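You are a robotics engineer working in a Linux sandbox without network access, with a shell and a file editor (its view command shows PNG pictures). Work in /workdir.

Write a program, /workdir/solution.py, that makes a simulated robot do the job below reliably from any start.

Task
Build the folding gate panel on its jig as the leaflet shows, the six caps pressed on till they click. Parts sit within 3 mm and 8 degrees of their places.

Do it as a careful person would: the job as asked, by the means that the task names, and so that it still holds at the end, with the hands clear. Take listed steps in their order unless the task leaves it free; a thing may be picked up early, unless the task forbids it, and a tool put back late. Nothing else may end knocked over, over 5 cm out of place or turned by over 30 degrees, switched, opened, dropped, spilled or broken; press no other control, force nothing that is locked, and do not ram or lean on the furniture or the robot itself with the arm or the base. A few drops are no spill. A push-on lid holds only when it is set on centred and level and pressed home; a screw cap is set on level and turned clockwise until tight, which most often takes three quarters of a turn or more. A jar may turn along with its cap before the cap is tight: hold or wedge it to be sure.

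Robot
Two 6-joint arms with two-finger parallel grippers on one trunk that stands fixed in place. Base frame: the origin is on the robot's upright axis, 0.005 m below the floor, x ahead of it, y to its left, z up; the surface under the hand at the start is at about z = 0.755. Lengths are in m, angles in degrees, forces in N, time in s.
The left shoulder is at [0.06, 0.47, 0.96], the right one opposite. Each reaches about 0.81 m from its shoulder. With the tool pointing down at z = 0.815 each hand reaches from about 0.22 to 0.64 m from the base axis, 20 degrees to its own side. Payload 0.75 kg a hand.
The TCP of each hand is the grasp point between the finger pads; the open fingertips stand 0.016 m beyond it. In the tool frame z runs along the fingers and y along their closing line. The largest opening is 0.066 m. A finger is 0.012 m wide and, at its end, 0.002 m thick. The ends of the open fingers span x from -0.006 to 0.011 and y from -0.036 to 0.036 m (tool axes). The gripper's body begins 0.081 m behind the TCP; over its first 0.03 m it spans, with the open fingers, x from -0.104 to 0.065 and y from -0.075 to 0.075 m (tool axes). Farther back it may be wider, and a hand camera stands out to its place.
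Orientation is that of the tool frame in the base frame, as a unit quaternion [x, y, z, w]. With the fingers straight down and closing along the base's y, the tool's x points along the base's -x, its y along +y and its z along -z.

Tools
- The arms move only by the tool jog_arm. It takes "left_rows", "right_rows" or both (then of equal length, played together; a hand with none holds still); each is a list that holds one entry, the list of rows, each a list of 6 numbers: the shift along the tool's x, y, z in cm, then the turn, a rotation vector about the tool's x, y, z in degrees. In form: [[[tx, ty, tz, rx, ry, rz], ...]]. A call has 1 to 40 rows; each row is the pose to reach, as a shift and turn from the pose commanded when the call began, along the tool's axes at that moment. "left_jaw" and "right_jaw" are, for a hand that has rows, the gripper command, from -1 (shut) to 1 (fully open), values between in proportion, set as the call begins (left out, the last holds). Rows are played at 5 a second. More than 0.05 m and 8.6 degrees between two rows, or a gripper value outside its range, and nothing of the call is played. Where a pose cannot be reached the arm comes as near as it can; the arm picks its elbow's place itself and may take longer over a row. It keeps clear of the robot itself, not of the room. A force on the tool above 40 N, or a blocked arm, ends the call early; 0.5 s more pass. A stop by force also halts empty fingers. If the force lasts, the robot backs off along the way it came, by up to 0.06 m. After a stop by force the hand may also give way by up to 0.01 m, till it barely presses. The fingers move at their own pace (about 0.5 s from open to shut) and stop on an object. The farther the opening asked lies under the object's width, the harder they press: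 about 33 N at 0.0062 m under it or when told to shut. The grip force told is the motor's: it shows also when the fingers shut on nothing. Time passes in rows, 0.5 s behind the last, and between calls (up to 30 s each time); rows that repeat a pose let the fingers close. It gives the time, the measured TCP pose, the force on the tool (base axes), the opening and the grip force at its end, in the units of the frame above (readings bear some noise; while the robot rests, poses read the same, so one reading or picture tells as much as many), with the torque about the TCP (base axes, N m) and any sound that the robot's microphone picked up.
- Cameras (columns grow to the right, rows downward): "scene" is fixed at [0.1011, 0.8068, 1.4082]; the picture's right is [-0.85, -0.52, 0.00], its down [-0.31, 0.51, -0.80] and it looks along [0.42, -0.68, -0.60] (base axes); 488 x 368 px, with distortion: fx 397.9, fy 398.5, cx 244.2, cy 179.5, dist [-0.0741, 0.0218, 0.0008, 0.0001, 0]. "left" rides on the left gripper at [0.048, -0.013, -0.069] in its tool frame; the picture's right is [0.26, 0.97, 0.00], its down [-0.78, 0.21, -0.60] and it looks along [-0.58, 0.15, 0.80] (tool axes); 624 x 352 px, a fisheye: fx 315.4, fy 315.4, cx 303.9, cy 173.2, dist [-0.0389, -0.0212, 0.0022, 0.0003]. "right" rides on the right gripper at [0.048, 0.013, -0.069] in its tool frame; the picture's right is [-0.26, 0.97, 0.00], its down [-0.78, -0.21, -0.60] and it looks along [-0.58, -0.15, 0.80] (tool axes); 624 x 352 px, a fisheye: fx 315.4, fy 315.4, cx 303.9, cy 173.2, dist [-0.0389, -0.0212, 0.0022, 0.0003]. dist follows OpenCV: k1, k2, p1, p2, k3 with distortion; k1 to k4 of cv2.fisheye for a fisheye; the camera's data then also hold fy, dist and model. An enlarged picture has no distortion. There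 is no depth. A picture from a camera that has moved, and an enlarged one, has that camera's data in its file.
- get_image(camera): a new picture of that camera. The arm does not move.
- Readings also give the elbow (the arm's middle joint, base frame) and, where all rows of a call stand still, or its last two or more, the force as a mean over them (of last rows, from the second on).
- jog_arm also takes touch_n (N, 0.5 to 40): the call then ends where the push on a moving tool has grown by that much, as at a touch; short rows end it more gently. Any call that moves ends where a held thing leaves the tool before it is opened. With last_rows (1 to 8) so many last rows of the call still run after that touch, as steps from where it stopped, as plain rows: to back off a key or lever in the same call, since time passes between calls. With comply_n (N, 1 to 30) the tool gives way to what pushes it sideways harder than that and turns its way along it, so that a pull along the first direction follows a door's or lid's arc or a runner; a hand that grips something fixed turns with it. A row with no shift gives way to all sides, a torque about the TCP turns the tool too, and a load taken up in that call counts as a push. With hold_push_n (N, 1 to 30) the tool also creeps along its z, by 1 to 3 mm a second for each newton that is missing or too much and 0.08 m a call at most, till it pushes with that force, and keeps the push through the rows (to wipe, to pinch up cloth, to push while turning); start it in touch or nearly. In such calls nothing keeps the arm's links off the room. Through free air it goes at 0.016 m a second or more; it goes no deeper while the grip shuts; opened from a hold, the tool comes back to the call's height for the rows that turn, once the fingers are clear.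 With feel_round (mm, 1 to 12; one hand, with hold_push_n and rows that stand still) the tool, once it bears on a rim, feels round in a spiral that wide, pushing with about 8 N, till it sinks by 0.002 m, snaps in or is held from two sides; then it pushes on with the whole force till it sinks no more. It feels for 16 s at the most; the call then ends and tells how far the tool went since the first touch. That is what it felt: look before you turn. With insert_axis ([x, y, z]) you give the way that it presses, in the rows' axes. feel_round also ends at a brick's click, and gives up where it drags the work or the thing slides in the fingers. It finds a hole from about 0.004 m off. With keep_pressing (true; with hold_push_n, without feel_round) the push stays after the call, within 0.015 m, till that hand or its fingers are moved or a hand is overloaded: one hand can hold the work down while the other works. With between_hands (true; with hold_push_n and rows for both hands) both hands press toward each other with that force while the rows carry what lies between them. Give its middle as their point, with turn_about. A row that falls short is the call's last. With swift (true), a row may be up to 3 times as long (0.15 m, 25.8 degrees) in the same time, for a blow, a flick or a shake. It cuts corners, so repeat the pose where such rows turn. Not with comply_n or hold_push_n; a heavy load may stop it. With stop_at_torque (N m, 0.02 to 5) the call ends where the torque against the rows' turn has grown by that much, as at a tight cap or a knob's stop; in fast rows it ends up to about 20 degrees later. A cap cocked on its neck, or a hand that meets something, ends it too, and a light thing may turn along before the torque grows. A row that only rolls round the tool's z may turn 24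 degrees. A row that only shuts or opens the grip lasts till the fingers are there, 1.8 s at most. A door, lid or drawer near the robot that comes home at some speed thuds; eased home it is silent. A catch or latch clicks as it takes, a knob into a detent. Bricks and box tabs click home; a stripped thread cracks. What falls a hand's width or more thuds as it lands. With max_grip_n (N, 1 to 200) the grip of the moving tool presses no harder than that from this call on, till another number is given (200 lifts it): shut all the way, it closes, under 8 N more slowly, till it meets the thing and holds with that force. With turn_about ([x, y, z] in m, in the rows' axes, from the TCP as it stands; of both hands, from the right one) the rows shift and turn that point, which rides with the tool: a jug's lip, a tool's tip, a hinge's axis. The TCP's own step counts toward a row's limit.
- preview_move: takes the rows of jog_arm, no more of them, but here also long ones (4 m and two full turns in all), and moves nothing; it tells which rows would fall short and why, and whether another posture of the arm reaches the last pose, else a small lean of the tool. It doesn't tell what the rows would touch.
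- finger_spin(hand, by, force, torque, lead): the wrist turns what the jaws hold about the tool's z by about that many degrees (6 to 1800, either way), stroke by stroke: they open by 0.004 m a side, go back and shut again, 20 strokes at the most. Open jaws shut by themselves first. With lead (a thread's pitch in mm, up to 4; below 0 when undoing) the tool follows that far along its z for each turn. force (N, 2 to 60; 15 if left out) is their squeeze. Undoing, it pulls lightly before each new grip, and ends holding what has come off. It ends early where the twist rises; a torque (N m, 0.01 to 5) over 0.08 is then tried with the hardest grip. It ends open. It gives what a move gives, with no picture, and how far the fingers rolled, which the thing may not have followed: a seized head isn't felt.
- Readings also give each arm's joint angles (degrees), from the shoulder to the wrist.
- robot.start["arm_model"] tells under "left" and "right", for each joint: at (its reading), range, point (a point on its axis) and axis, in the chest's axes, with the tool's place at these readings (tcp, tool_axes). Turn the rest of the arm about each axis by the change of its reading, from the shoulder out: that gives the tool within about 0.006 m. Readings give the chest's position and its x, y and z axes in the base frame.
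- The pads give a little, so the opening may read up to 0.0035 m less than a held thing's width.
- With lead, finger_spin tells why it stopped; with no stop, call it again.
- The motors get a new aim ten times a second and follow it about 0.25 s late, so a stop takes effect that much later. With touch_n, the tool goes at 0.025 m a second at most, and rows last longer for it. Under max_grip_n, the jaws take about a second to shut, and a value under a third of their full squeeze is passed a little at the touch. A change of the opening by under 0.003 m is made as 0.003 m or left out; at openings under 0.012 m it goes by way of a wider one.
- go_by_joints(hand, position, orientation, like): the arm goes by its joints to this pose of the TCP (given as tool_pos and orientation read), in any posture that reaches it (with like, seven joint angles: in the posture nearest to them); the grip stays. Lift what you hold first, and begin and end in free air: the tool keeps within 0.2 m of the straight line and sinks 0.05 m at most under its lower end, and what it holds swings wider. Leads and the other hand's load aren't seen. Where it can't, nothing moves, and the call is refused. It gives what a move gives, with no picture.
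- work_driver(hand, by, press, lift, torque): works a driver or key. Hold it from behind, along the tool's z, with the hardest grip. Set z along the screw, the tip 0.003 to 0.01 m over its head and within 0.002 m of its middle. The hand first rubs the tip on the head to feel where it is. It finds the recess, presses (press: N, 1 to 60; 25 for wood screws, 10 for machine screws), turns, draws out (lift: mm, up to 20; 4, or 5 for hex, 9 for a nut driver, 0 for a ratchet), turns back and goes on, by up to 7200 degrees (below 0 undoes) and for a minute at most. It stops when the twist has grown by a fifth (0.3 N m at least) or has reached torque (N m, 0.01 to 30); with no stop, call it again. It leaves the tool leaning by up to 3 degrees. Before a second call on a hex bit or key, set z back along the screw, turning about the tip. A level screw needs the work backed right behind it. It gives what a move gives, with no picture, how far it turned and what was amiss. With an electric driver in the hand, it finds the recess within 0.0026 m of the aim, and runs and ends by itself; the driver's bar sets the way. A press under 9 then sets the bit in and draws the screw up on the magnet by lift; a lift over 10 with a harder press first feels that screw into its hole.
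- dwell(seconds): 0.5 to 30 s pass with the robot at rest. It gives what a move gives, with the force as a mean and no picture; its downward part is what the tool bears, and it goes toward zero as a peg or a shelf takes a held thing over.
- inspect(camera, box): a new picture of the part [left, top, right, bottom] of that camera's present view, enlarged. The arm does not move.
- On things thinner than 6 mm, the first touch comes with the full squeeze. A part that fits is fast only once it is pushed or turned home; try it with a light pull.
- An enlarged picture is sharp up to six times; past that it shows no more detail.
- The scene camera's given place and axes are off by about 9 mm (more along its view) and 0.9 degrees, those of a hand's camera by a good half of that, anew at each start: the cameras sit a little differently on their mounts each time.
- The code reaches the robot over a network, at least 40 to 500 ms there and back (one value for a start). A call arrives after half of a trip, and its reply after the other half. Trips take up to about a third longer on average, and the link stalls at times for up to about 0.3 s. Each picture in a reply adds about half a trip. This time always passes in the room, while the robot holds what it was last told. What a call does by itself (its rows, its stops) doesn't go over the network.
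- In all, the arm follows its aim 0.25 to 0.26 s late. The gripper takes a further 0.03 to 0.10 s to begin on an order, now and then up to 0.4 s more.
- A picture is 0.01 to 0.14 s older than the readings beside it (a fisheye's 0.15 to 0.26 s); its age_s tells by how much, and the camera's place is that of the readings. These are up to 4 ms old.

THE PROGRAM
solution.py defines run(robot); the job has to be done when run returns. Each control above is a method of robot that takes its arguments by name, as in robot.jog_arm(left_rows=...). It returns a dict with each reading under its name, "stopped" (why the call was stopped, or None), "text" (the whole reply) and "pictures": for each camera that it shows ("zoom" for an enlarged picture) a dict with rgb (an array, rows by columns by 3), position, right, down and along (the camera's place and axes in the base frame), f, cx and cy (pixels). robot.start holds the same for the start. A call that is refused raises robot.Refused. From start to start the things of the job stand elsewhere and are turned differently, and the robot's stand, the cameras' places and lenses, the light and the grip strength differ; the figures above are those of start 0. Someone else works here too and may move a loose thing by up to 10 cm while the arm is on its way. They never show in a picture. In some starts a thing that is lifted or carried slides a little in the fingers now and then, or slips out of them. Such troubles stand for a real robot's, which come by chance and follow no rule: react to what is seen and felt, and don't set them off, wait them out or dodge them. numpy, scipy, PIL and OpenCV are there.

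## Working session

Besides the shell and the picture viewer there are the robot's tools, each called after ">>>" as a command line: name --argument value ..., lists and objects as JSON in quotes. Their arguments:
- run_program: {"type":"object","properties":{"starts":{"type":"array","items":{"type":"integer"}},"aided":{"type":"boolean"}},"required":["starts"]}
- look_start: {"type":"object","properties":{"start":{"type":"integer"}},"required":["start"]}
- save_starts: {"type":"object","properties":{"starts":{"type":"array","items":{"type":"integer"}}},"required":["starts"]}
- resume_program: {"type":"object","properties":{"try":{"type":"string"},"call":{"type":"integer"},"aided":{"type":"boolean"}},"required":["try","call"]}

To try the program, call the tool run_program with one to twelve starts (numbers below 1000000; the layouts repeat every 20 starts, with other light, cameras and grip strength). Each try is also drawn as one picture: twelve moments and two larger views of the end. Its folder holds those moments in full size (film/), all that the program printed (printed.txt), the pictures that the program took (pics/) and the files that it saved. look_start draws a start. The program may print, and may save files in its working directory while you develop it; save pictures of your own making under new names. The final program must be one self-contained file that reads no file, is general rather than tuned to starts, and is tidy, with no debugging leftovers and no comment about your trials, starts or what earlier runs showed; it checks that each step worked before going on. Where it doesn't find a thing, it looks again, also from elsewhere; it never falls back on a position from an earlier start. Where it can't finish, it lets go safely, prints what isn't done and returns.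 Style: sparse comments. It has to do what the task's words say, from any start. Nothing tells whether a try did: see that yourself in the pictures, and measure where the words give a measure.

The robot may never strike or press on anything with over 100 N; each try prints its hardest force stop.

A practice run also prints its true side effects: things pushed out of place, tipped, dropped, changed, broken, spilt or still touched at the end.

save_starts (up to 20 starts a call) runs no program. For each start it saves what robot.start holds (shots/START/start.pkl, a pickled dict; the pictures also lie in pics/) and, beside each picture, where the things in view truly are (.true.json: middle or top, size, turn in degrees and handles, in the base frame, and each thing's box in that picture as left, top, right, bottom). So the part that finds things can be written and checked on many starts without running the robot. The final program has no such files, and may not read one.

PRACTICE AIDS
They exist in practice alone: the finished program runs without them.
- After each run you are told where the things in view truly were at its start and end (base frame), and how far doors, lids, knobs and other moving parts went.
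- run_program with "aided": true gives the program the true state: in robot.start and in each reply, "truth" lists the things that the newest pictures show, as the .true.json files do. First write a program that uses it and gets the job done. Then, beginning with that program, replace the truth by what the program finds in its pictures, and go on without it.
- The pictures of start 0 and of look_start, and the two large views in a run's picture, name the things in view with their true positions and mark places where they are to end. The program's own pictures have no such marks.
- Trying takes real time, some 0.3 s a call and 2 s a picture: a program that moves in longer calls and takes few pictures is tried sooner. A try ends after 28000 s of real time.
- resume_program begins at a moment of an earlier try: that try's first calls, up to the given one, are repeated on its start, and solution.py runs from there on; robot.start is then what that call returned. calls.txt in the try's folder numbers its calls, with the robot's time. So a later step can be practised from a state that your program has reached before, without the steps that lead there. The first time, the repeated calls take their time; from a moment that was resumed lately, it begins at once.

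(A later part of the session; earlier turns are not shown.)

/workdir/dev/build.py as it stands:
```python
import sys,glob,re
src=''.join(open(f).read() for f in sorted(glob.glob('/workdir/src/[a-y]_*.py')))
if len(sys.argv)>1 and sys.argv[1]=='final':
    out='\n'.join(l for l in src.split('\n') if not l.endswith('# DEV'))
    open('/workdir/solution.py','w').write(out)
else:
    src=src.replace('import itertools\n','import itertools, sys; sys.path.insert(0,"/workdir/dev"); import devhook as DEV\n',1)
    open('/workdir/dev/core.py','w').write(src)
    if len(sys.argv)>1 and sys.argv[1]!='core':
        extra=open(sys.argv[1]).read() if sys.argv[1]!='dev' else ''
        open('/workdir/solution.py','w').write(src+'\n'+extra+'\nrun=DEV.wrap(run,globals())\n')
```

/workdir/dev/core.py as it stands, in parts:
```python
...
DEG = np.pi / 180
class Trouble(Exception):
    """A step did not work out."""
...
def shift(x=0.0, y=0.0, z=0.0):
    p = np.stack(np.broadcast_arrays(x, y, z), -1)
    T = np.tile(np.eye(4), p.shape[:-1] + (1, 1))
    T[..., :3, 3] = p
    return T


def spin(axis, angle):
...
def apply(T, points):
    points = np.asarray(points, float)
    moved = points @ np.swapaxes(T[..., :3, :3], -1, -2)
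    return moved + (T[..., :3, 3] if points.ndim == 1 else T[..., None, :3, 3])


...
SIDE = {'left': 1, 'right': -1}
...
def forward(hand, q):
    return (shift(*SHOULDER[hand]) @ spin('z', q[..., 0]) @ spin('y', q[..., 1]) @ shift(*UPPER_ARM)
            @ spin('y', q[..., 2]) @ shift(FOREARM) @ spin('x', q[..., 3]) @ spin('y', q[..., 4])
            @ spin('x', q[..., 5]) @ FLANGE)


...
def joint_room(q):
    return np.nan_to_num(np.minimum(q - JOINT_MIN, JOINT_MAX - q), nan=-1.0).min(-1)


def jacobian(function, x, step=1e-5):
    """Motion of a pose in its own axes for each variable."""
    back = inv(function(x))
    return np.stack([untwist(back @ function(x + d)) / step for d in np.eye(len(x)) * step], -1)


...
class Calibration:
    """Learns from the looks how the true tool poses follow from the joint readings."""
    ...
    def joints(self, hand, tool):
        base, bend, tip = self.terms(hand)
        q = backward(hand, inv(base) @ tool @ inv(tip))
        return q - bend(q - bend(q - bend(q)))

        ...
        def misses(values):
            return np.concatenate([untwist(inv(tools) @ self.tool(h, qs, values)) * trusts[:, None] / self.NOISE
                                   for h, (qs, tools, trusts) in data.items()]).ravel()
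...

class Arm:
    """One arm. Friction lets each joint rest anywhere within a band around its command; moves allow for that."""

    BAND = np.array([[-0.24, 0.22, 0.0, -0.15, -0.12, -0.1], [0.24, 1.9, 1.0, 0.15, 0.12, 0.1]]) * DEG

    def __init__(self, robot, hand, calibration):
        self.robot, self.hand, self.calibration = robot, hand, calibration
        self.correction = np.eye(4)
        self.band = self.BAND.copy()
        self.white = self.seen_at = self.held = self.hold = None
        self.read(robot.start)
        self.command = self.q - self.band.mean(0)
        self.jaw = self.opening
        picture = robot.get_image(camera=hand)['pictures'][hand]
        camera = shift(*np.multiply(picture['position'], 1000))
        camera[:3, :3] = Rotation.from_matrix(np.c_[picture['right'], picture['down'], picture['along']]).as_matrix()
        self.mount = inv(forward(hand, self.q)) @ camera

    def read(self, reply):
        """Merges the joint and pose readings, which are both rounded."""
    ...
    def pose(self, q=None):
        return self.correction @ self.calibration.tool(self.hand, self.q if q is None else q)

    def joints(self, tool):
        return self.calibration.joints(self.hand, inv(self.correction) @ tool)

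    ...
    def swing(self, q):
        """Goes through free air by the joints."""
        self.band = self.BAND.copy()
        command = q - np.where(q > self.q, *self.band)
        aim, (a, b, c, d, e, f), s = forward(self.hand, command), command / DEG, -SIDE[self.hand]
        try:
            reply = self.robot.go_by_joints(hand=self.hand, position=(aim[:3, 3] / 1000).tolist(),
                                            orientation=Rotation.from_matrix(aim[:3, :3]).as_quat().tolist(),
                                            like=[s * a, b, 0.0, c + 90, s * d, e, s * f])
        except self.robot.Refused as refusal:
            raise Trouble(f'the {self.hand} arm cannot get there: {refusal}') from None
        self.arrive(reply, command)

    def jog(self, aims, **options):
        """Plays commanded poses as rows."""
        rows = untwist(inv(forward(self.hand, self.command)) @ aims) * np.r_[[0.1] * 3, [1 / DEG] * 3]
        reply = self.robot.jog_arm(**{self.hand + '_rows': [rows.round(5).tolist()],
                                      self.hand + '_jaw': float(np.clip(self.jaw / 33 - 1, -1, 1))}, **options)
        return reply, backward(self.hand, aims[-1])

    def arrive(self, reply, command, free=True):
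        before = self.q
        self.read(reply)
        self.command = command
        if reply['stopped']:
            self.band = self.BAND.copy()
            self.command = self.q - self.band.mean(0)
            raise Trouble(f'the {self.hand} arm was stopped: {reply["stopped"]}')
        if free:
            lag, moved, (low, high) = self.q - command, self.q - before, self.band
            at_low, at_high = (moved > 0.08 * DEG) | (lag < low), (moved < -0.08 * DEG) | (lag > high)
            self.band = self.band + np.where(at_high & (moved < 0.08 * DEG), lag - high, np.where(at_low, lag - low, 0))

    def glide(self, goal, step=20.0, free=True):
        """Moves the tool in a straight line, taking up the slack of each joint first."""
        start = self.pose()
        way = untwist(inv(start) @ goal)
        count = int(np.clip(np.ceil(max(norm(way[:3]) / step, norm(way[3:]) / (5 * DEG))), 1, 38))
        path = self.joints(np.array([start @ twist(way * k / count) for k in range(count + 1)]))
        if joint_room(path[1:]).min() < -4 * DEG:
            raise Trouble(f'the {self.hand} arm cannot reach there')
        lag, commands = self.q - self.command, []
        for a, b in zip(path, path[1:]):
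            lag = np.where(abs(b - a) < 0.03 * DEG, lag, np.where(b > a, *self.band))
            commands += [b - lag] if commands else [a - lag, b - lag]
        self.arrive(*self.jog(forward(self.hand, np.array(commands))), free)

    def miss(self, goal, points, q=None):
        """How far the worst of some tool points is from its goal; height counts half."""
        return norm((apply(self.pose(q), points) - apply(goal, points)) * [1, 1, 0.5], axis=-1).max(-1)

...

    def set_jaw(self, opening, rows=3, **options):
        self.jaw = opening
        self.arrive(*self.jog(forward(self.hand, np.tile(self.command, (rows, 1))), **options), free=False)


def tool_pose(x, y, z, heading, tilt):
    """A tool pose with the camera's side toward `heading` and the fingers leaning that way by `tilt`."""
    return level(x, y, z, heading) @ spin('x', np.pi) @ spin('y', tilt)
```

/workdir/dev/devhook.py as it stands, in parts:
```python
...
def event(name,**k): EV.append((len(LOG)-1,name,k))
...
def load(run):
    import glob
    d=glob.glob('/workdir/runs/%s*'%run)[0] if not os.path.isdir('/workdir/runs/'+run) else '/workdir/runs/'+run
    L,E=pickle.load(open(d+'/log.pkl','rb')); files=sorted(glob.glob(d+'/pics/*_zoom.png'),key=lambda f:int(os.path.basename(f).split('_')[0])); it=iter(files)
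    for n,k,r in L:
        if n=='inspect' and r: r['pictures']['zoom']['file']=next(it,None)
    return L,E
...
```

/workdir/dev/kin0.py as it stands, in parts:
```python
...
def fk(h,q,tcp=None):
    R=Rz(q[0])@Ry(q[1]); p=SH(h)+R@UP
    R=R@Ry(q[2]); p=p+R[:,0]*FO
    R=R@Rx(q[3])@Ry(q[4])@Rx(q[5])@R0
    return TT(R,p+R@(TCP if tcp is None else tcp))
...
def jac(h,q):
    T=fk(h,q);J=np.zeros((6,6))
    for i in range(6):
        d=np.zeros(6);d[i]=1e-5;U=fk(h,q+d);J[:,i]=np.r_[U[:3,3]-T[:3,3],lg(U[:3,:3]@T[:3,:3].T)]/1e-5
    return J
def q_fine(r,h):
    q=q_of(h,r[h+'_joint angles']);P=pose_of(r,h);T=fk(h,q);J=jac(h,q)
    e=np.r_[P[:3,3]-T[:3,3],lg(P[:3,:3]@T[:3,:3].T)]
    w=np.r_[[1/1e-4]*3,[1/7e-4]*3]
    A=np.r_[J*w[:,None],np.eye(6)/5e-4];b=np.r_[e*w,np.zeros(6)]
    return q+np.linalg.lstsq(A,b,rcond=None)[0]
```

```bash
cd /workdir; sed -n 4,30p runs/009_start19/solution.py; cat > /tmp/a.py <<'E'
import sys,pickle; sys.path.insert(0,'/workdir/dev')
from kin0 import *
L=pickle.load(open('runs/009_start19/log.pkl','rb'));h='left';qp=None;n=0
f=lambda v:' '.join('%5.2f'%x if abs(x)>.025 else '    .' for x in v)
for name,k,r,dt,tag in L:
    if h+'_tool_pos' not in r: continue
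    q=q_fine(r,h)
    if name=='jog_arm' and 'left_rows' in k:
        row=np.array(k['left_rows'][0][-1]);T=fk(h,q);dc=np.degrees(np.linalg.solve(jac(h,q),np.r_[T[:3,:3]@row[:3]/100,T[:3,:3]@np.radians(row[3:])]))
        n+=1
        if n<50: print('%.1f'%(np.linalg.norm(row[:3])*10),f(dc) if n==1 or abs(dc-dp).max()>.02 else '','|',f(np.degrees(q-qp)))
        dp=dc
    qp=q
print(n)
E
python /tmp/a.py
```

```text
def run(robot):
    L=Log(robot)
    A={'left':TT(tool_R(-5,30),[.5,.15,.85]),'right':TT(tool_R(10,30),[.5,-.15,.85])}
    for h in A: L.go(h,A[h],tag=dict(A))
    def step(f,tag,hold=0):
        B={h:f[h](h,A[h]) for h in A}
        L.call('jog_arm',**{h+'_rows':L.rows(A[h],B[h],hold) for h in A},tag=(tag,B)); A.update(B)
    def joint(j,d):
        def f(h,T):
            c=ik(h,T);c[j]+=np.radians(d); return fk(h,c)
        return f
    for d in [.1]*16+[-.1]*16+[2,-2,3,-3]: step({'left':joint(5,d),'right':joint(4,d)},0)
    for d in [2,-2,3,-3]: step({'left':joint(5,d),'right':joint(4,d)},0,3)
    for d in [.1]*16+[-.1]*16: step({'left':joint(3,d),'right':lambda h,T:T@TT(Ry(np.radians(d)),[0,0,0])},1)
    L.save()
0.0     .     .     .     .     .  0.10 |     .     .     .     .     .     .
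0.0  |     .     .     .     .     .     .
0.0  |     .     .     .     .     .     .
0.0  |  0.10     .     . -0.31 -0.18  0.78
0.0  |     .     .     .     .     .     .
0.0  |     .     .     .     .     .     .
0.0  |     .     .     .     .     .     .
0.0  |     .     .     .     .     .     .
0.0  |  0.08     .     . -0.23 -0.11  0.81
0.0  |     .     .     .     .     .     .
0.0  |  0.03 -0.09  0.28  0.82     . -0.70
0.0  |     .     .     .     .     .     .
0.0  |     .     .     .     .     .     .
0.0  |     .     .     . -0.19     .  0.50
0.0  |     .     .     .     .     .     .
0.0  |     .     .     .     .     .     .
0.0     .     .     .     .     . -0.10 |     .     .     .     .     .     .
0.0  |     .     .     .     .     .     .
0.0  |     .     .     .     .     .     .
0.0  |     .     .     .     .     .     .
0.0  |     .     .     .     .     .     .
0.0  |     .     .     .     .     .     .
0.0  |     .     .  0.03     .  0.22 -0.30
0.0  |     .     .     .     .     .     .
0.0  |     .     .     .     .     . -0.11
0.0  |     .     .     .     .     .     .
0.0  |     .     .     .  0.03 -0.21 -0.26
0.0  |     .     .     .     .     .  0.07
0.0  |     .     .     .     .  0.21 -0.51
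0.0  |     .     .     .     .     .     .
0.0  |     .     .     .     .     .     .
0.0  |     .     .     .     .     .     .
0.0     .     .     .     .     .  2.00 |     .     .     . -0.21     .  1.52
0.0     .     .     .     .     . -2.00 |     .     .     . -0.38     . -0.90
0.0     .     .     .     .     .  3.00 |     .     .     .     .     .  2.39
0.0     .     .     .     .     . -3.00 |     .     .     .  0.12  0.03 -2.58
0.0     .     .     .     .     .  2.00 |     .     .     . -0.11 -0.04  1.70
0.0     .     .     .     .     . -2.00 |     .     .     .  0.73  0.08 -2.36
0.0     .     .     .     .     .  3.00 |     .     .     . -0.71 -0.09  3.38
0.0     .     .     .     .     . -3.00 |     .     .     .  0.07  0.18 -2.93
0.2     .     .     .  0.10     .     . |     .     .     .     .     .     .
0.2  |     .     .     .     . -0.07     .
0.2  |     .     .     .     .     .     .
0.2  |     .     .     .     .     .     .
0.2  |     .     .     .  0.20     .  0.31
0.2  |     .     .     .     .     .     .
0.2  |     .     .     .     .     .     .
0.2  |     . -0.03     .  0.45 -0.09 -0.17
0.2  |  0.03     .     .  0.28 -0.17 -0.13
72
```

```bash
cd /workdir; sed -i 's/009_start19/008_start19/; s/if n<50/if n<62/' /tmp/a.py; python /tmp/a.py
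```

```text
3.1 -0.36     .     .  0.16  0.15 -0.44 |     .     .     .     .     . -0.18
1.0  0.12     .     . -0.05 -0.05  0.15 |     .     .     .     .     .     .
1.0  |     .     .     .     .     .     .
1.0  |     .     .     .     .     .     .
1.0  |     .     .     . -0.03     .  0.15
1.0  |  0.12     .     . -0.08 -0.03  0.23
1.0  |  0.12     .     .     . -0.08  0.10
1.0  |  0.10     . -0.03 -0.07     .  0.12
1.0 -0.12     .     .  0.05  0.05 -0.15 |     .     .     .     .     .     .
1.0  |     .     .  0.08     .     .     .
1.0  |     .     .     .     .     . -0.11
1.0  |     .     .     .  0.10  0.03 -0.19
1.0  | -0.10  0.04  0.04     .     . -0.11
1.0  | -0.17     .     .     .     . -0.09
1.0  |     .     .     .     .     . -0.11
3.1  0.36     .     . -0.16 -0.15  0.44 |     .     .     .  0.07     .  0.19
12.9     . -1.48 -0.05 -0.93  1.34  1.19 |     .     .  0.04 -0.98  1.07  1.11
4.3     .  0.50     .  0.31 -0.44 -0.39 |     .     .     .     .  0.03 -0.10
4.3  |     .     .     .  0.36 -0.42 -0.42
4.3  |     .     . -0.04  0.33 -0.44 -0.26
4.3  |     .  0.30     .  0.19 -0.33 -0.22
4.3  |     .  0.45  0.04  0.47 -0.58 -0.72
4.3  |     .  0.49     .  0.31 -0.40 -0.40
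4.3  |     .  0.55     .  0.44 -0.51 -0.47
4.3     . -0.50     . -0.36  0.43  0.44 |     .     . -0.03 -0.14  0.08  0.17
4.3  |     .     .     . -0.26  0.40  0.33
4.3  |     .     .  0.03 -0.34  0.43  0.45
4.3  |     . -0.33  0.04 -0.39  0.36  0.54
4.3  | -0.03 -0.43     . -0.32  0.51  0.39
4.3  |     . -0.54     . -0.39  0.49  0.39
4.3  |     . -0.44     . -0.29  0.41  0.31
12.9     .  1.51     .  0.96 -1.30 -1.20 |     .  0.03 -0.07  0.71 -0.80 -0.89
4.7     .     . -0.90 -0.57  0.79  0.72 |     .     . -0.18 -0.22  0.20  0.37
1.6     .     .  0.30  0.19 -0.26 -0.24 |     .     .     .     .  0.03     .
1.6  |     .     .     .  0.08 -0.09 -0.20
1.6  |     .     . -0.04  0.22 -0.23 -0.20
1.6  |     .     .  0.19  0.10 -0.18 -0.21
1.6  |     .     .  0.31  0.20 -0.31 -0.29
1.6  | -0.03     .  0.32  0.20 -0.30 -0.19
1.6  |     . -0.03  0.35  0.17 -0.30 -0.25
1.6     .     . -0.30 -0.21  0.26  0.25 |     .     .     .     .     .     .
1.6  |     .  0.03 -0.05 -0.08  0.20  0.13
1.6  |  0.03 -0.03     . -0.20  0.19  0.38
1.6  |     .     . -0.20 -0.16  0.20  0.13
1.6  |     .     . -0.21 -0.12  0.19  0.18
1.6  |     .     . -0.37 -0.19  0.31  0.22
1.6  |     .     . -0.30 -0.20  0.31  0.29
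4.7     .     .  0.90  0.58 -0.79 -0.73 |     .     .     .  0.26 -0.29 -0.42
0.0     .     .     .     .     .  0.30 |     .     .     .     .     .  0.03
0.0  |     .     .     .  0.07     .  0.37
0.0  |     .     .     .     .     .     .
0.0  |     .     .     .  0.06     .  0.35
0.0     .     .     .     .     .  0.70 |     .     .     .  0.17  0.03  0.18
0.0     .     .     .     .     . -0.70 |     .     .     . -0.11 -0.13  0.11
0.0     .     .     .     .     .  1.00 |     .     .  0.08  0.20 -0.03  0.19
0.0     .     .     .     .     . -1.00 |     .     .     .     .     . -0.31
0.0     .     .     .     .     .  1.30 |     .     .  0.22     . -0.19  0.92
0.0     .     .     .     .     . -1.30 |     .     .     .     .  0.22 -1.00
0.0     .     .     .     .     .  1.60 |     .     .     . -0.12  0.09  1.19
0.0     .     .     .     .     . -1.60 |     .     .     .  0.11 -0.22 -1.30
0.0     .     .     .     .     .  2.00 |     .     .     . -0.41  0.08  2.09
68
```

```bash
cd /workdir
cd src; python - <<'E'
s=open('c_arm.py').read()
a=s.index('class Arm:');b=s.index('    def __init__(self, robot, hand')
s=s[:a]+'''class Slack:
    """Friction lets each joint rest anywhere in a band around its command. This tracks the ends of the bands."""

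    USUAL = np.array([[-0.19, 0.33, 0.05, -0.13, -0.16, -0.15], [0.19, 1.85, 0.85, 0.13, 0.16, 0.15]]) * DEG

    def __init__(self):
        self.band = self.USUAL.copy()
        width = np.ptp(self.USUAL, axis=0)[:, None, None]
        self.covariance = (0.07 * width) ** 2 * np.array([[1, -1], [-1, 1]]) + (0.1 * DEG) ** 2

    def observe(self, lag, moved, turned_tool):
        self.covariance += (0.01 * DEG + 0.01 * abs(moved).max()) ** 2 * np.eye(2)
        self.covariance += turned_tool * (np.array([0.06, 0.1, 0.15, 0.25, 0.2, 0.3])[:, None, None] * DEG) ** 2
        for j, P in enumerate(self.covariance):
            if abs(moved[j]) > 0.06 * DEG:
                end = int(moved[j] < 0)
            elif not self.band[0, j] < lag[j] < self.band[1, j]:
                end = int(lag[j] > self.band[0, j])
            else:
                continue
            gain = P[end] / (P[end, end] + (0.04 * DEG) ** 2)
            self.band[:, j] += gain * (lag[j] - self.band[end, j])
            P -= np.outer(gain, P[end])

    def samples(self):
        draws = np.random.default_rng(0).normal(size=(8, 6, 2))
        return self.band + np.einsum('jab,njb->naj', np.linalg.cholesky(self.covariance), np.r_[draws, -draws])


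class Arm:
'''+s[b:]
s=s.replace("        self.band = self.BAND.copy()\n        self.white","        self.slack = Slack()\n        self.white").replace("self.command = self.q - self.band.mean(0)\n        self.jaw","self.command = self.q - self.slack.band.mean(0)\n        self.jaw")
s=s.replace("        self.band = self.BAND.copy()\n        command = q - np.where(q > self.q, *self.band)","        command = q - np.where(q > self.q, *Slack.USUAL)").replace("        self.arrive(reply, command)\n","        self.slack = Slack()\n        self.arrive(reply, command, free=False)\n")
a=s.index('    def arrive');b=s.index('    def glide')
s=s[:a]+'''    def arrive(self, reply, command, free=True, turned_tool=False):
        before = self.q
        self.read(reply)
        self.command = command
        if reply['stopped']:
            self.slack = Slack()
            self.command = self.q - self.slack.band.mean(0)
            raise Trouble(f'the {self.hand} arm was stopped: {reply["stopped"]}')
        if free:
            self.slack.observe(self.q - command, self.q - before, turned_tool)

'''+s[b:]
s=s.replace("np.where(b > a, *self.band)","np.where(b > a, *self.slack.band)").replace("np.array(commands))), free)","np.array(commands))), free, turned_tool=True)")
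a=s.index('    def miss(');b=s.index('    def set_jaw')
s=s[:a]+'''    def misses(self, goal, points):
        return apply(self.pose(), points) - apply(goal, points)

    def nudge(self, goal, points, upward=0.4, free=True):
        """Brings some tool points nearer to their goal by a plain shift, which unlike a turn is carried out exactly."""
        weight = np.array([1, 1, upward])
        miss = (self.misses(goal, points) * weight).ravel()
        slopes = ((apply(self.pose(self.q + 1e-5 * np.eye(6)), points) - apply(self.pose(), points)) * weight / 1e-5)
        turns = inv(jacobian(lambda x: forward(self.hand, x), self.command))[:, :3]
        low, high = np.moveaxis(self.slack.samples() + self.command - self.q, 1, 0)
        lattice, best = np.array(list(itertools.product(np.linspace(-1, 1, 9), repeat=3))), np.zeros(3)
        for size in (abs(self.misses(goal, points)).max() + 20) * 0.5 ** np.arange(8):
            shifts = best + lattice * size
            change = (shifts @ turns.T)[:, None]
            left = miss + np.clip(0, change + low, change + high) @ slopes.reshape(6, -1)
            cost = (left ** 2).sum(-1).mean(-1) / len(points) + 5e-4 * (shifts ** 2).sum(-1)
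            best = shifts[cost.argmin()]
        DEV.event('nudge', miss=miss, left=cost.min() ** .5, by=best, q=self.q, c=self.command, band=self.slack.band.copy())  # DEV
        shifts = np.linspace(0, best, 2 + int(norm(best) / 8))[1:]
        self.arrive(*self.jog(forward(self.hand, self.command) @ shift(*shifts.T)), free)

    def settle(self, goal, points, within, height=1.5, tries=10):
        """Goes on correcting till the points are within so many mm across and in height."""
        for _ in range(tries):
            miss = self.misses(goal, points)
            DEV.event('settle', miss=miss)  # DEV
            if norm(miss[:, :2], axis=1).max() < within and abs(miss[:, 2].mean()) < height:
                return True
            if norm((miss - miss.mean(0)) * [1, 1, 0.25], axis=1).max() > 1.1 * within:
                DEV.event('glide')  # DEV
                self.glide(goal)
            else:
                self.nudge(goal, points, within / height)
        return False

'''+s[b:]
open('c_arm.py','w').write(s)
E
cat > /tmp/t.py <<'E'
def run(robot):
    cal=Calibration(); A={h:Arm(robot,h,cal) for h in SIDE}
    rng=np.random.default_rng(int(robot.start['left_tool_pos'][0]*1e4))
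    park=lambda h:A[h].swing(A[h].joints(tool_pose(340,370*SIDE[h],1100,np.pi,0)))
    for h in SIDE: park(h)
    for h,a in A.items():
        s=SIDE[h]
        for k in range(7):
            while 1:
                tilt=rng.choice([10,25,35])*DEG
                G=tool_pose(rng.uniform(330,620),s*rng.uniform(-50,400),850,rng.uniform(-1.5,1.5),tilt)
                if joint_room(a.joints(np.array([G,shift(z=130.)@G]))).min()>3*DEG: break
            P=apply(spin('y',-tilt),[[105,0,0],[-105,0,0]])+[0,0,14]
            try: a.swing(a.joints(shift(z=130.)@G))
            except Trouble as e: print(e); continue
            a.glide(shift(z=30.)@G)
            G=shift(*rng.normal(0,2,3))@G
            a.glide(G); n=len(DEV.EV); ok=a.settle(G,P,.7)
            S=' '.join({'settle':lambda e:'%.1f/%.0f'%(norm(e['miss'][:,:2],axis=1).max(),e['miss'][:,2].mean()),'nudge':lambda e:'n','glide':lambda e:'G'}[k](e) for _,k,e in DEV.EV[n:])
            D=[]
            for i in range(2):
                G=shift(z=-4.)@G; a.nudge(G,P); m=a.misses(G,P); D.append('%.1f/%.1f'%(norm(m[:,:2],axis=1).max(),m[:,2].mean()))
            print(h[0],S,'| down',*D)
            a.glide(shift(z=130.)@G)
        park(h)
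E
cd ..; python dev/build.py /tmp/t.py
```

```text
(no output)
```

>>> run_program --starts '[19]' --aided true

```text
start 19: the program ran to its end; ended at 202 s after 151 calls; force stops 0; side effects: none; picture: runs/014_start19/film.png
truly, at the start (base frame, m): gate jig middle [0.453, 0.021, 0.754], turned -85.0 degrees; gate post middle [0.414, 0.303, 0.77], turned -74.0 degrees; gate post middle [0.401, 0.349, 0.77], turned -74.0 degrees; gate post middle [0.388, 0.396, 0.77], turned -74.0 degrees; riveted slat middle [0.454, -0.229, 0.77], turned -85.0 degrees; plain slat middle [0.451, -0.188, 0.767], turned -85.0 degrees; riveted slat middle [0.461, -0.31, 0.77], turned -85.0 degrees; plain slat middle [0.458, -0.27, 0.767], turned -85.0 degrees; brass spacer middle [0.343, 0.221, 0.766], turned -74.0 degrees; brass spacer middle [0.401, 0.237, 0.766], turned -74.0 degrees; brass spacer middle [0.459, 0.254, 0.766], turned -74.0 degrees; brass spacer middle [0.516, 0.27, 0.766], turned -74.0 degrees; press cap middle [0.518, -0.37, 0.762], turned -85.0 degrees; press cap middle [0.323, -0.323, 0.751], turned 24.0 degrees; press cap middle [0.445, -0.368, 0.762], turned 5.0 degrees; press cap middle [0.487, -0.364, 0.762], turned 5.0 degrees
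truly, at the end (base frame, m): gate jig middle [0.453, 0.021, 0.754], turned -85.0 degrees; gate post middle [0.414, 0.303, 0.77], turned -74.0 degrees; gate post middle [0.401, 0.349, 0.77], turned -74.0 degrees; gate post middle [0.388, 0.396, 0.77], turned -74.0 degrees; riveted slat middle [0.454, -0.229, 0.77], turned -85.0 degrees; plain slat middle [0.451, -0.188, 0.767], turned -85.0 degrees; riveted slat middle [0.461, -0.31, 0.77], turned -85.0 degrees; plain slat middle [0.458, -0.27, 0.767], turned -85.0 degrees; brass spacer middle [0.343, 0.221, 0.766], turned -74.0 degrees; brass spacer middle [0.401, 0.237, 0.766], turned -74.0 degrees; brass spacer middle [0.459, 0.254, 0.766], turned -74.0 degrees; brass spacer middle [0.516, 0.27, 0.766], turned -74.0 degrees; press cap middle [0.518, -0.37, 0.762], turned -85.0 degrees; press cap middle [0.323, -0.323, 0.751], turned 24.0 degrees; press cap middle [0.445, -0.368, 0.762], turned 5.0 degrees; press cap middle [0.487, -0.364, 0.762], turned 5.0 degrees
l 2.7/-1 n 3.2/-2 G 1.1/-1 n 1.4/0 n 1.4/1 n 1.4/1 n 0.7/-1 | down 1.2/-0.4 1.5/1.2
l 0.5/0 | down 1.0/-0.4 0.6/-1.0
l 1.9/-0 n 2.0/-0 G 1.0/1 n 1.3/1 n 1.3/1 n 1.3/1 n 1.3/1 n 1.5/-0 n 1.5/-0 n 1.5/-0 n | down 1.9/0.1 1.3/-0.3
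l 0.8/-1 n 0.8/-1 n 0.8/-1 n 0.8/-1 n 0.8/-1 n 0.8/-1 n 0.8/-1 n 0.8/-1 n 0.8/-1 n 0.8/-1 n | down 0.5/-0.3 0.5/1.1
l 1.1/0 n 1.4/-2 n 1.4/-2 n 1.4/-2 n 1.5/-2 n 1.3/-3 n 1.3/-3 n 1.3/-3 n 1.2/-2 n 1.0/-2 n | down 0.9/-0.0 0.9/0.8
l 0.5/-0 | down 0.7/0.0 0.9/-0.2
l 1.0/-1 n 1.5/-1 n 1.5/-1 n 1.5/-1 n 1.5/-1 n 1.5/-1 n 1.5/-1 n 1.5/-1 n 1.5/-1 n 1.5/-1 n | down 1.7/0.8 1.8/-0.3
r 0.5/-1 | down 1.3/-1.0 1.3/-1.6
r 0.6/-0 | down 0.8/-0.3 0.7/-1.2
r 0.6/0 | down 0.5/0.7 0.4/-0.1
r 1.7/1 n 1.6/-0 G 1.4/1 n 0.8/1 n 1.0/1 n 0.7/0 | down 1.2/-0.4 2.5/-2.0
r 0.8/-0 n 0.9/-0 n 0.9/-0 n 0.9/-0 n 0.9/-0 n 0.9/-0 n 0.9/-0 n 0.9/-0 n 0.9/-0 n 0.9/-0 n | down 0.9/-0.9 0.6/-0.2
r 0.6/-0 | down 0.6/0.6 0.7/1.2
r 0.4/-1 | down 0.4/-0.3 0.6/0.9
real 132 s cpu 2 s
```

```bash
cd /workdir/src; python - <<'E'
s=open('c_arm.py').read()
a=s.index('        low, high = np.moveaxis(self.slack');b=s.index("        shifts = np.linspace(0, best")
s=s[:a]+'''        per_joint = inv(turns[:3])
        wanted = -np.linalg.lstsq(slopes.T @ turns @ per_joint, miss, rcond=None)[0]

        def cost(changes, bands):
            low, high = np.moveaxis(bands + self.command - self.q, 1, 0)
            change = (changes @ (turns @ per_joint).T)[:, None]
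            return ((miss + np.clip(0, change + low, change + high) @ slopes) ** 2).sum(-1).mean(-1)
        lattice = np.stack(np.meshgrid(*[np.linspace(-1, 1, 41)] * 3), -1).reshape(-1, 3)
        band = self.slack.band[:, :3]
        changes = (wanted + (self.q - self.command)[:3] - band.mean(0)
                   + lattice * (0.9 * np.ptp(band, axis=0) + 0.1 * DEG))
        plain = cost(changes, self.slack.band[None])
        few = np.argsort(plain)[:3000]
        total = 2 * plain[few] + cost(changes[few], self.slack.samples()) + 0.1 * norm(changes[few] / DEG, axis=1)
        best = per_joint @ changes[few[total.argmin()]]
        DEV.event('nudge', miss=miss, left=(plain[few[total.argmin()]] / len(points)) ** .5, by=best, q=self.q, c=self.command, band=self.slack.band.copy())  # DEV
'''+s[b:]
s=s.replace("        slopes = ((apply(self.pose(self.q + 1e-5 * np.eye(6)), points) - apply(self.pose(), points)) * weight / 1e-5)\n","        moved = apply(self.pose(self.q + 1e-5 * np.eye(6)), points) - apply(self.pose(), points)\n        slopes = (moved * weight).reshape(6, -1) / 1e-5\n")
open('c_arm.py','w').write(s)
E
cd ..; sed -i "s/'nudge':lambda e:'n'/'nudge':lambda e:'n(%.1f)'%e['left']/; s/a.glide(G); n=/a.glide(G); G=shift(*rng.normal(0,.7,3))@G; n=/" /tmp/t.py; python dev/build.py /tmp/t.py
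```

```text
(no output)
```

>>> run_program --starts '[19]' --aided true

```text
start 19: the program ran to its end; ended at 210 s after 155 calls; force stops 0; side effects: none; picture: runs/015_start19/film.png
truly, at the start (base frame, m): gate jig middle [0.453, 0.021, 0.754], turned -85.0 degrees; gate post middle [0.414, 0.303, 0.77], turned -74.0 degrees; gate post middle [0.401, 0.349, 0.77], turned -74.0 degrees; gate post middle [0.388, 0.396, 0.77], turned -74.0 degrees; riveted slat middle [0.454, -0.229, 0.77], turned -85.0 degrees; plain slat middle [0.451, -0.188, 0.767], turned -85.0 degrees; riveted slat middle [0.461, -0.31, 0.77], turned -85.0 degrees; plain slat middle [0.458, -0.27, 0.767], turned -85.0 degrees; brass spacer middle [0.343, 0.221, 0.766], turned -74.0 degrees; brass spacer middle [0.401, 0.237, 0.766], turned -74.0 degrees; brass spacer middle [0.459, 0.254, 0.766], turned -74.0 degrees; brass spacer middle [0.516, 0.27, 0.766], turned -74.0 degrees; press cap middle [0.518, -0.37, 0.762], turned -85.0 degrees; press cap middle [0.323, -0.323, 0.751], turned 24.0 degrees; press cap middle [0.445, -0.368, 0.762], turned 5.0 degrees; press cap middle [0.487, -0.364, 0.762], turned 5.0 degrees
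truly, at the end (base frame, m): gate jig middle [0.453, 0.021, 0.754], turned -85.0 degrees; gate post middle [0.414, 0.303, 0.77], turned -74.0 degrees; gate post middle [0.401, 0.349, 0.77], turned -74.0 degrees; gate post middle [0.388, 0.396, 0.77], turned -74.0 degrees; riveted slat middle [0.454, -0.229, 0.77], turned -85.0 degrees; plain slat middle [0.451, -0.188, 0.767], turned -85.0 degrees; riveted slat middle [0.461, -0.31, 0.77], turned -85.0 degrees; plain slat middle [0.458, -0.27, 0.767], turned -85.0 degrees; brass spacer middle [0.343, 0.221, 0.766], turned -74.0 degrees; brass spacer middle [0.401, 0.237, 0.766], turned -74.0 degrees; brass spacer middle [0.459, 0.254, 0.766], turned -74.0 degrees; brass spacer middle [0.516, 0.27, 0.766], turned -74.0 degrees; press cap middle [0.518, -0.37, 0.762], turned -85.0 degrees; press cap middle [0.323, -0.323, 0.751], turned 24.0 degrees; press cap middle [0.445, -0.368, 0.762], turned 5.0 degrees; press cap middle [0.487, -0.364, 0.762], turned 5.0 degrees
l 1.6/-2 n(0.7) 1.7/-0 n(0.5) 1.8/0 G 1.6/-2 n(0.3) 1.1/0 n(0.3) 0.9/1 n(0.3) 1.2/1 n(0.3) 1.2/1 n(0.3) 1.2/1 n(0.3) 1.2/1 n(0.3) | down 1.7/-0.3 1.5/0.9
l 0.8/-2 n(1.0) 0.3/-3 n(1.3) 0.3/-3 n(1.3) 0.3/-3 n(1.3) 0.3/-3 n(1.3) 0.3/-3 n(1.3) 0.3/-3 n(1.3) 0.3/-3 n(1.3) 0.3/-3 n(1.3) 0.3/-3 n(1.3) | down 1.2/-0.3 1.6/0.1
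l 0.5/-1 | down 0.5/0.6 0.7/0.4
l 1.6/-0 n(0.3) 0.3/0 | down 0.8/0.0 1.0/0.6
l 3.5/-1 n(0.2) 1.6/-0 n(0.4) 1.6/-0 n(0.5) 0.8/-0 n(0.4) 0.5/-0 | down 0.7/-0.1 0.4/0.1
l 2.0/0 n(0.5) 2.3/-1 n(0.6) 2.5/-1 G 1.9/1 n(0.3) 1.0/1 n(0.4) 0.8/1 n(0.4) 0.4/-1 | down 0.5/0.6 1.2/1.4
l 0.6/-2 n(0.3) 0.5/-1 | down 0.3/-1.5 0.8/1.7
r 1.8/1 n(1.1) 1.5/-1 G 1.5/3 n(0.8) 1.6/2 n(0.7) 1.3/-1 n(0.5) 1.2/-1 n(0.7) 1.4/-1 n(0.6) 1.3/-1 n(0.6) 1.0/-1 n(0.7) 0.7/-1 n(0.6) | down 1.3/1.9 1.4/2.3
r 0.5/-0 | down 0.6/-0.5 0.2/-0.2
r 2.7/0 n(0.9) 1.4/-1 n(1.1) 1.4/-1 n(1.1) 1.4/-1 n(1.1) 1.4/-1 n(1.1) 1.4/-1 n(1.1) 1.4/-1 n(1.1) 1.4/-1 n(1.1) 1.4/-1 n(1.1) 1.4/-1 n(1.1) | down 0.8/-0.4 1.0/-0.1
r 0.4/-0 | down 0.6/-0.1 0.7/0.3
r 1.3/1 n(1.0) 1.3/-1 n(1.2) 1.3/-1 n(1.2) 1.3/-1 n(1.2) 1.3/-1 n(1.2) 1.3/-1 n(1.3) 1.3/-1 n(1.3) 1.3/-1 n(1.3) 1.3/-1 n(1.3) 1.3/-1 n(1.3) | down 1.1/-0.6 1.3/-0.4
r 1.7/3 n(0.2) 0.6/-1 | down 0.1/-1.0 0.4/-0.0
r 0.8/0 n(0.3) 0.7/-1 n(0.4) 0.3/-1 | down 0.2/0.6 0.2/-0.1
real 129 s cpu 3 s
```

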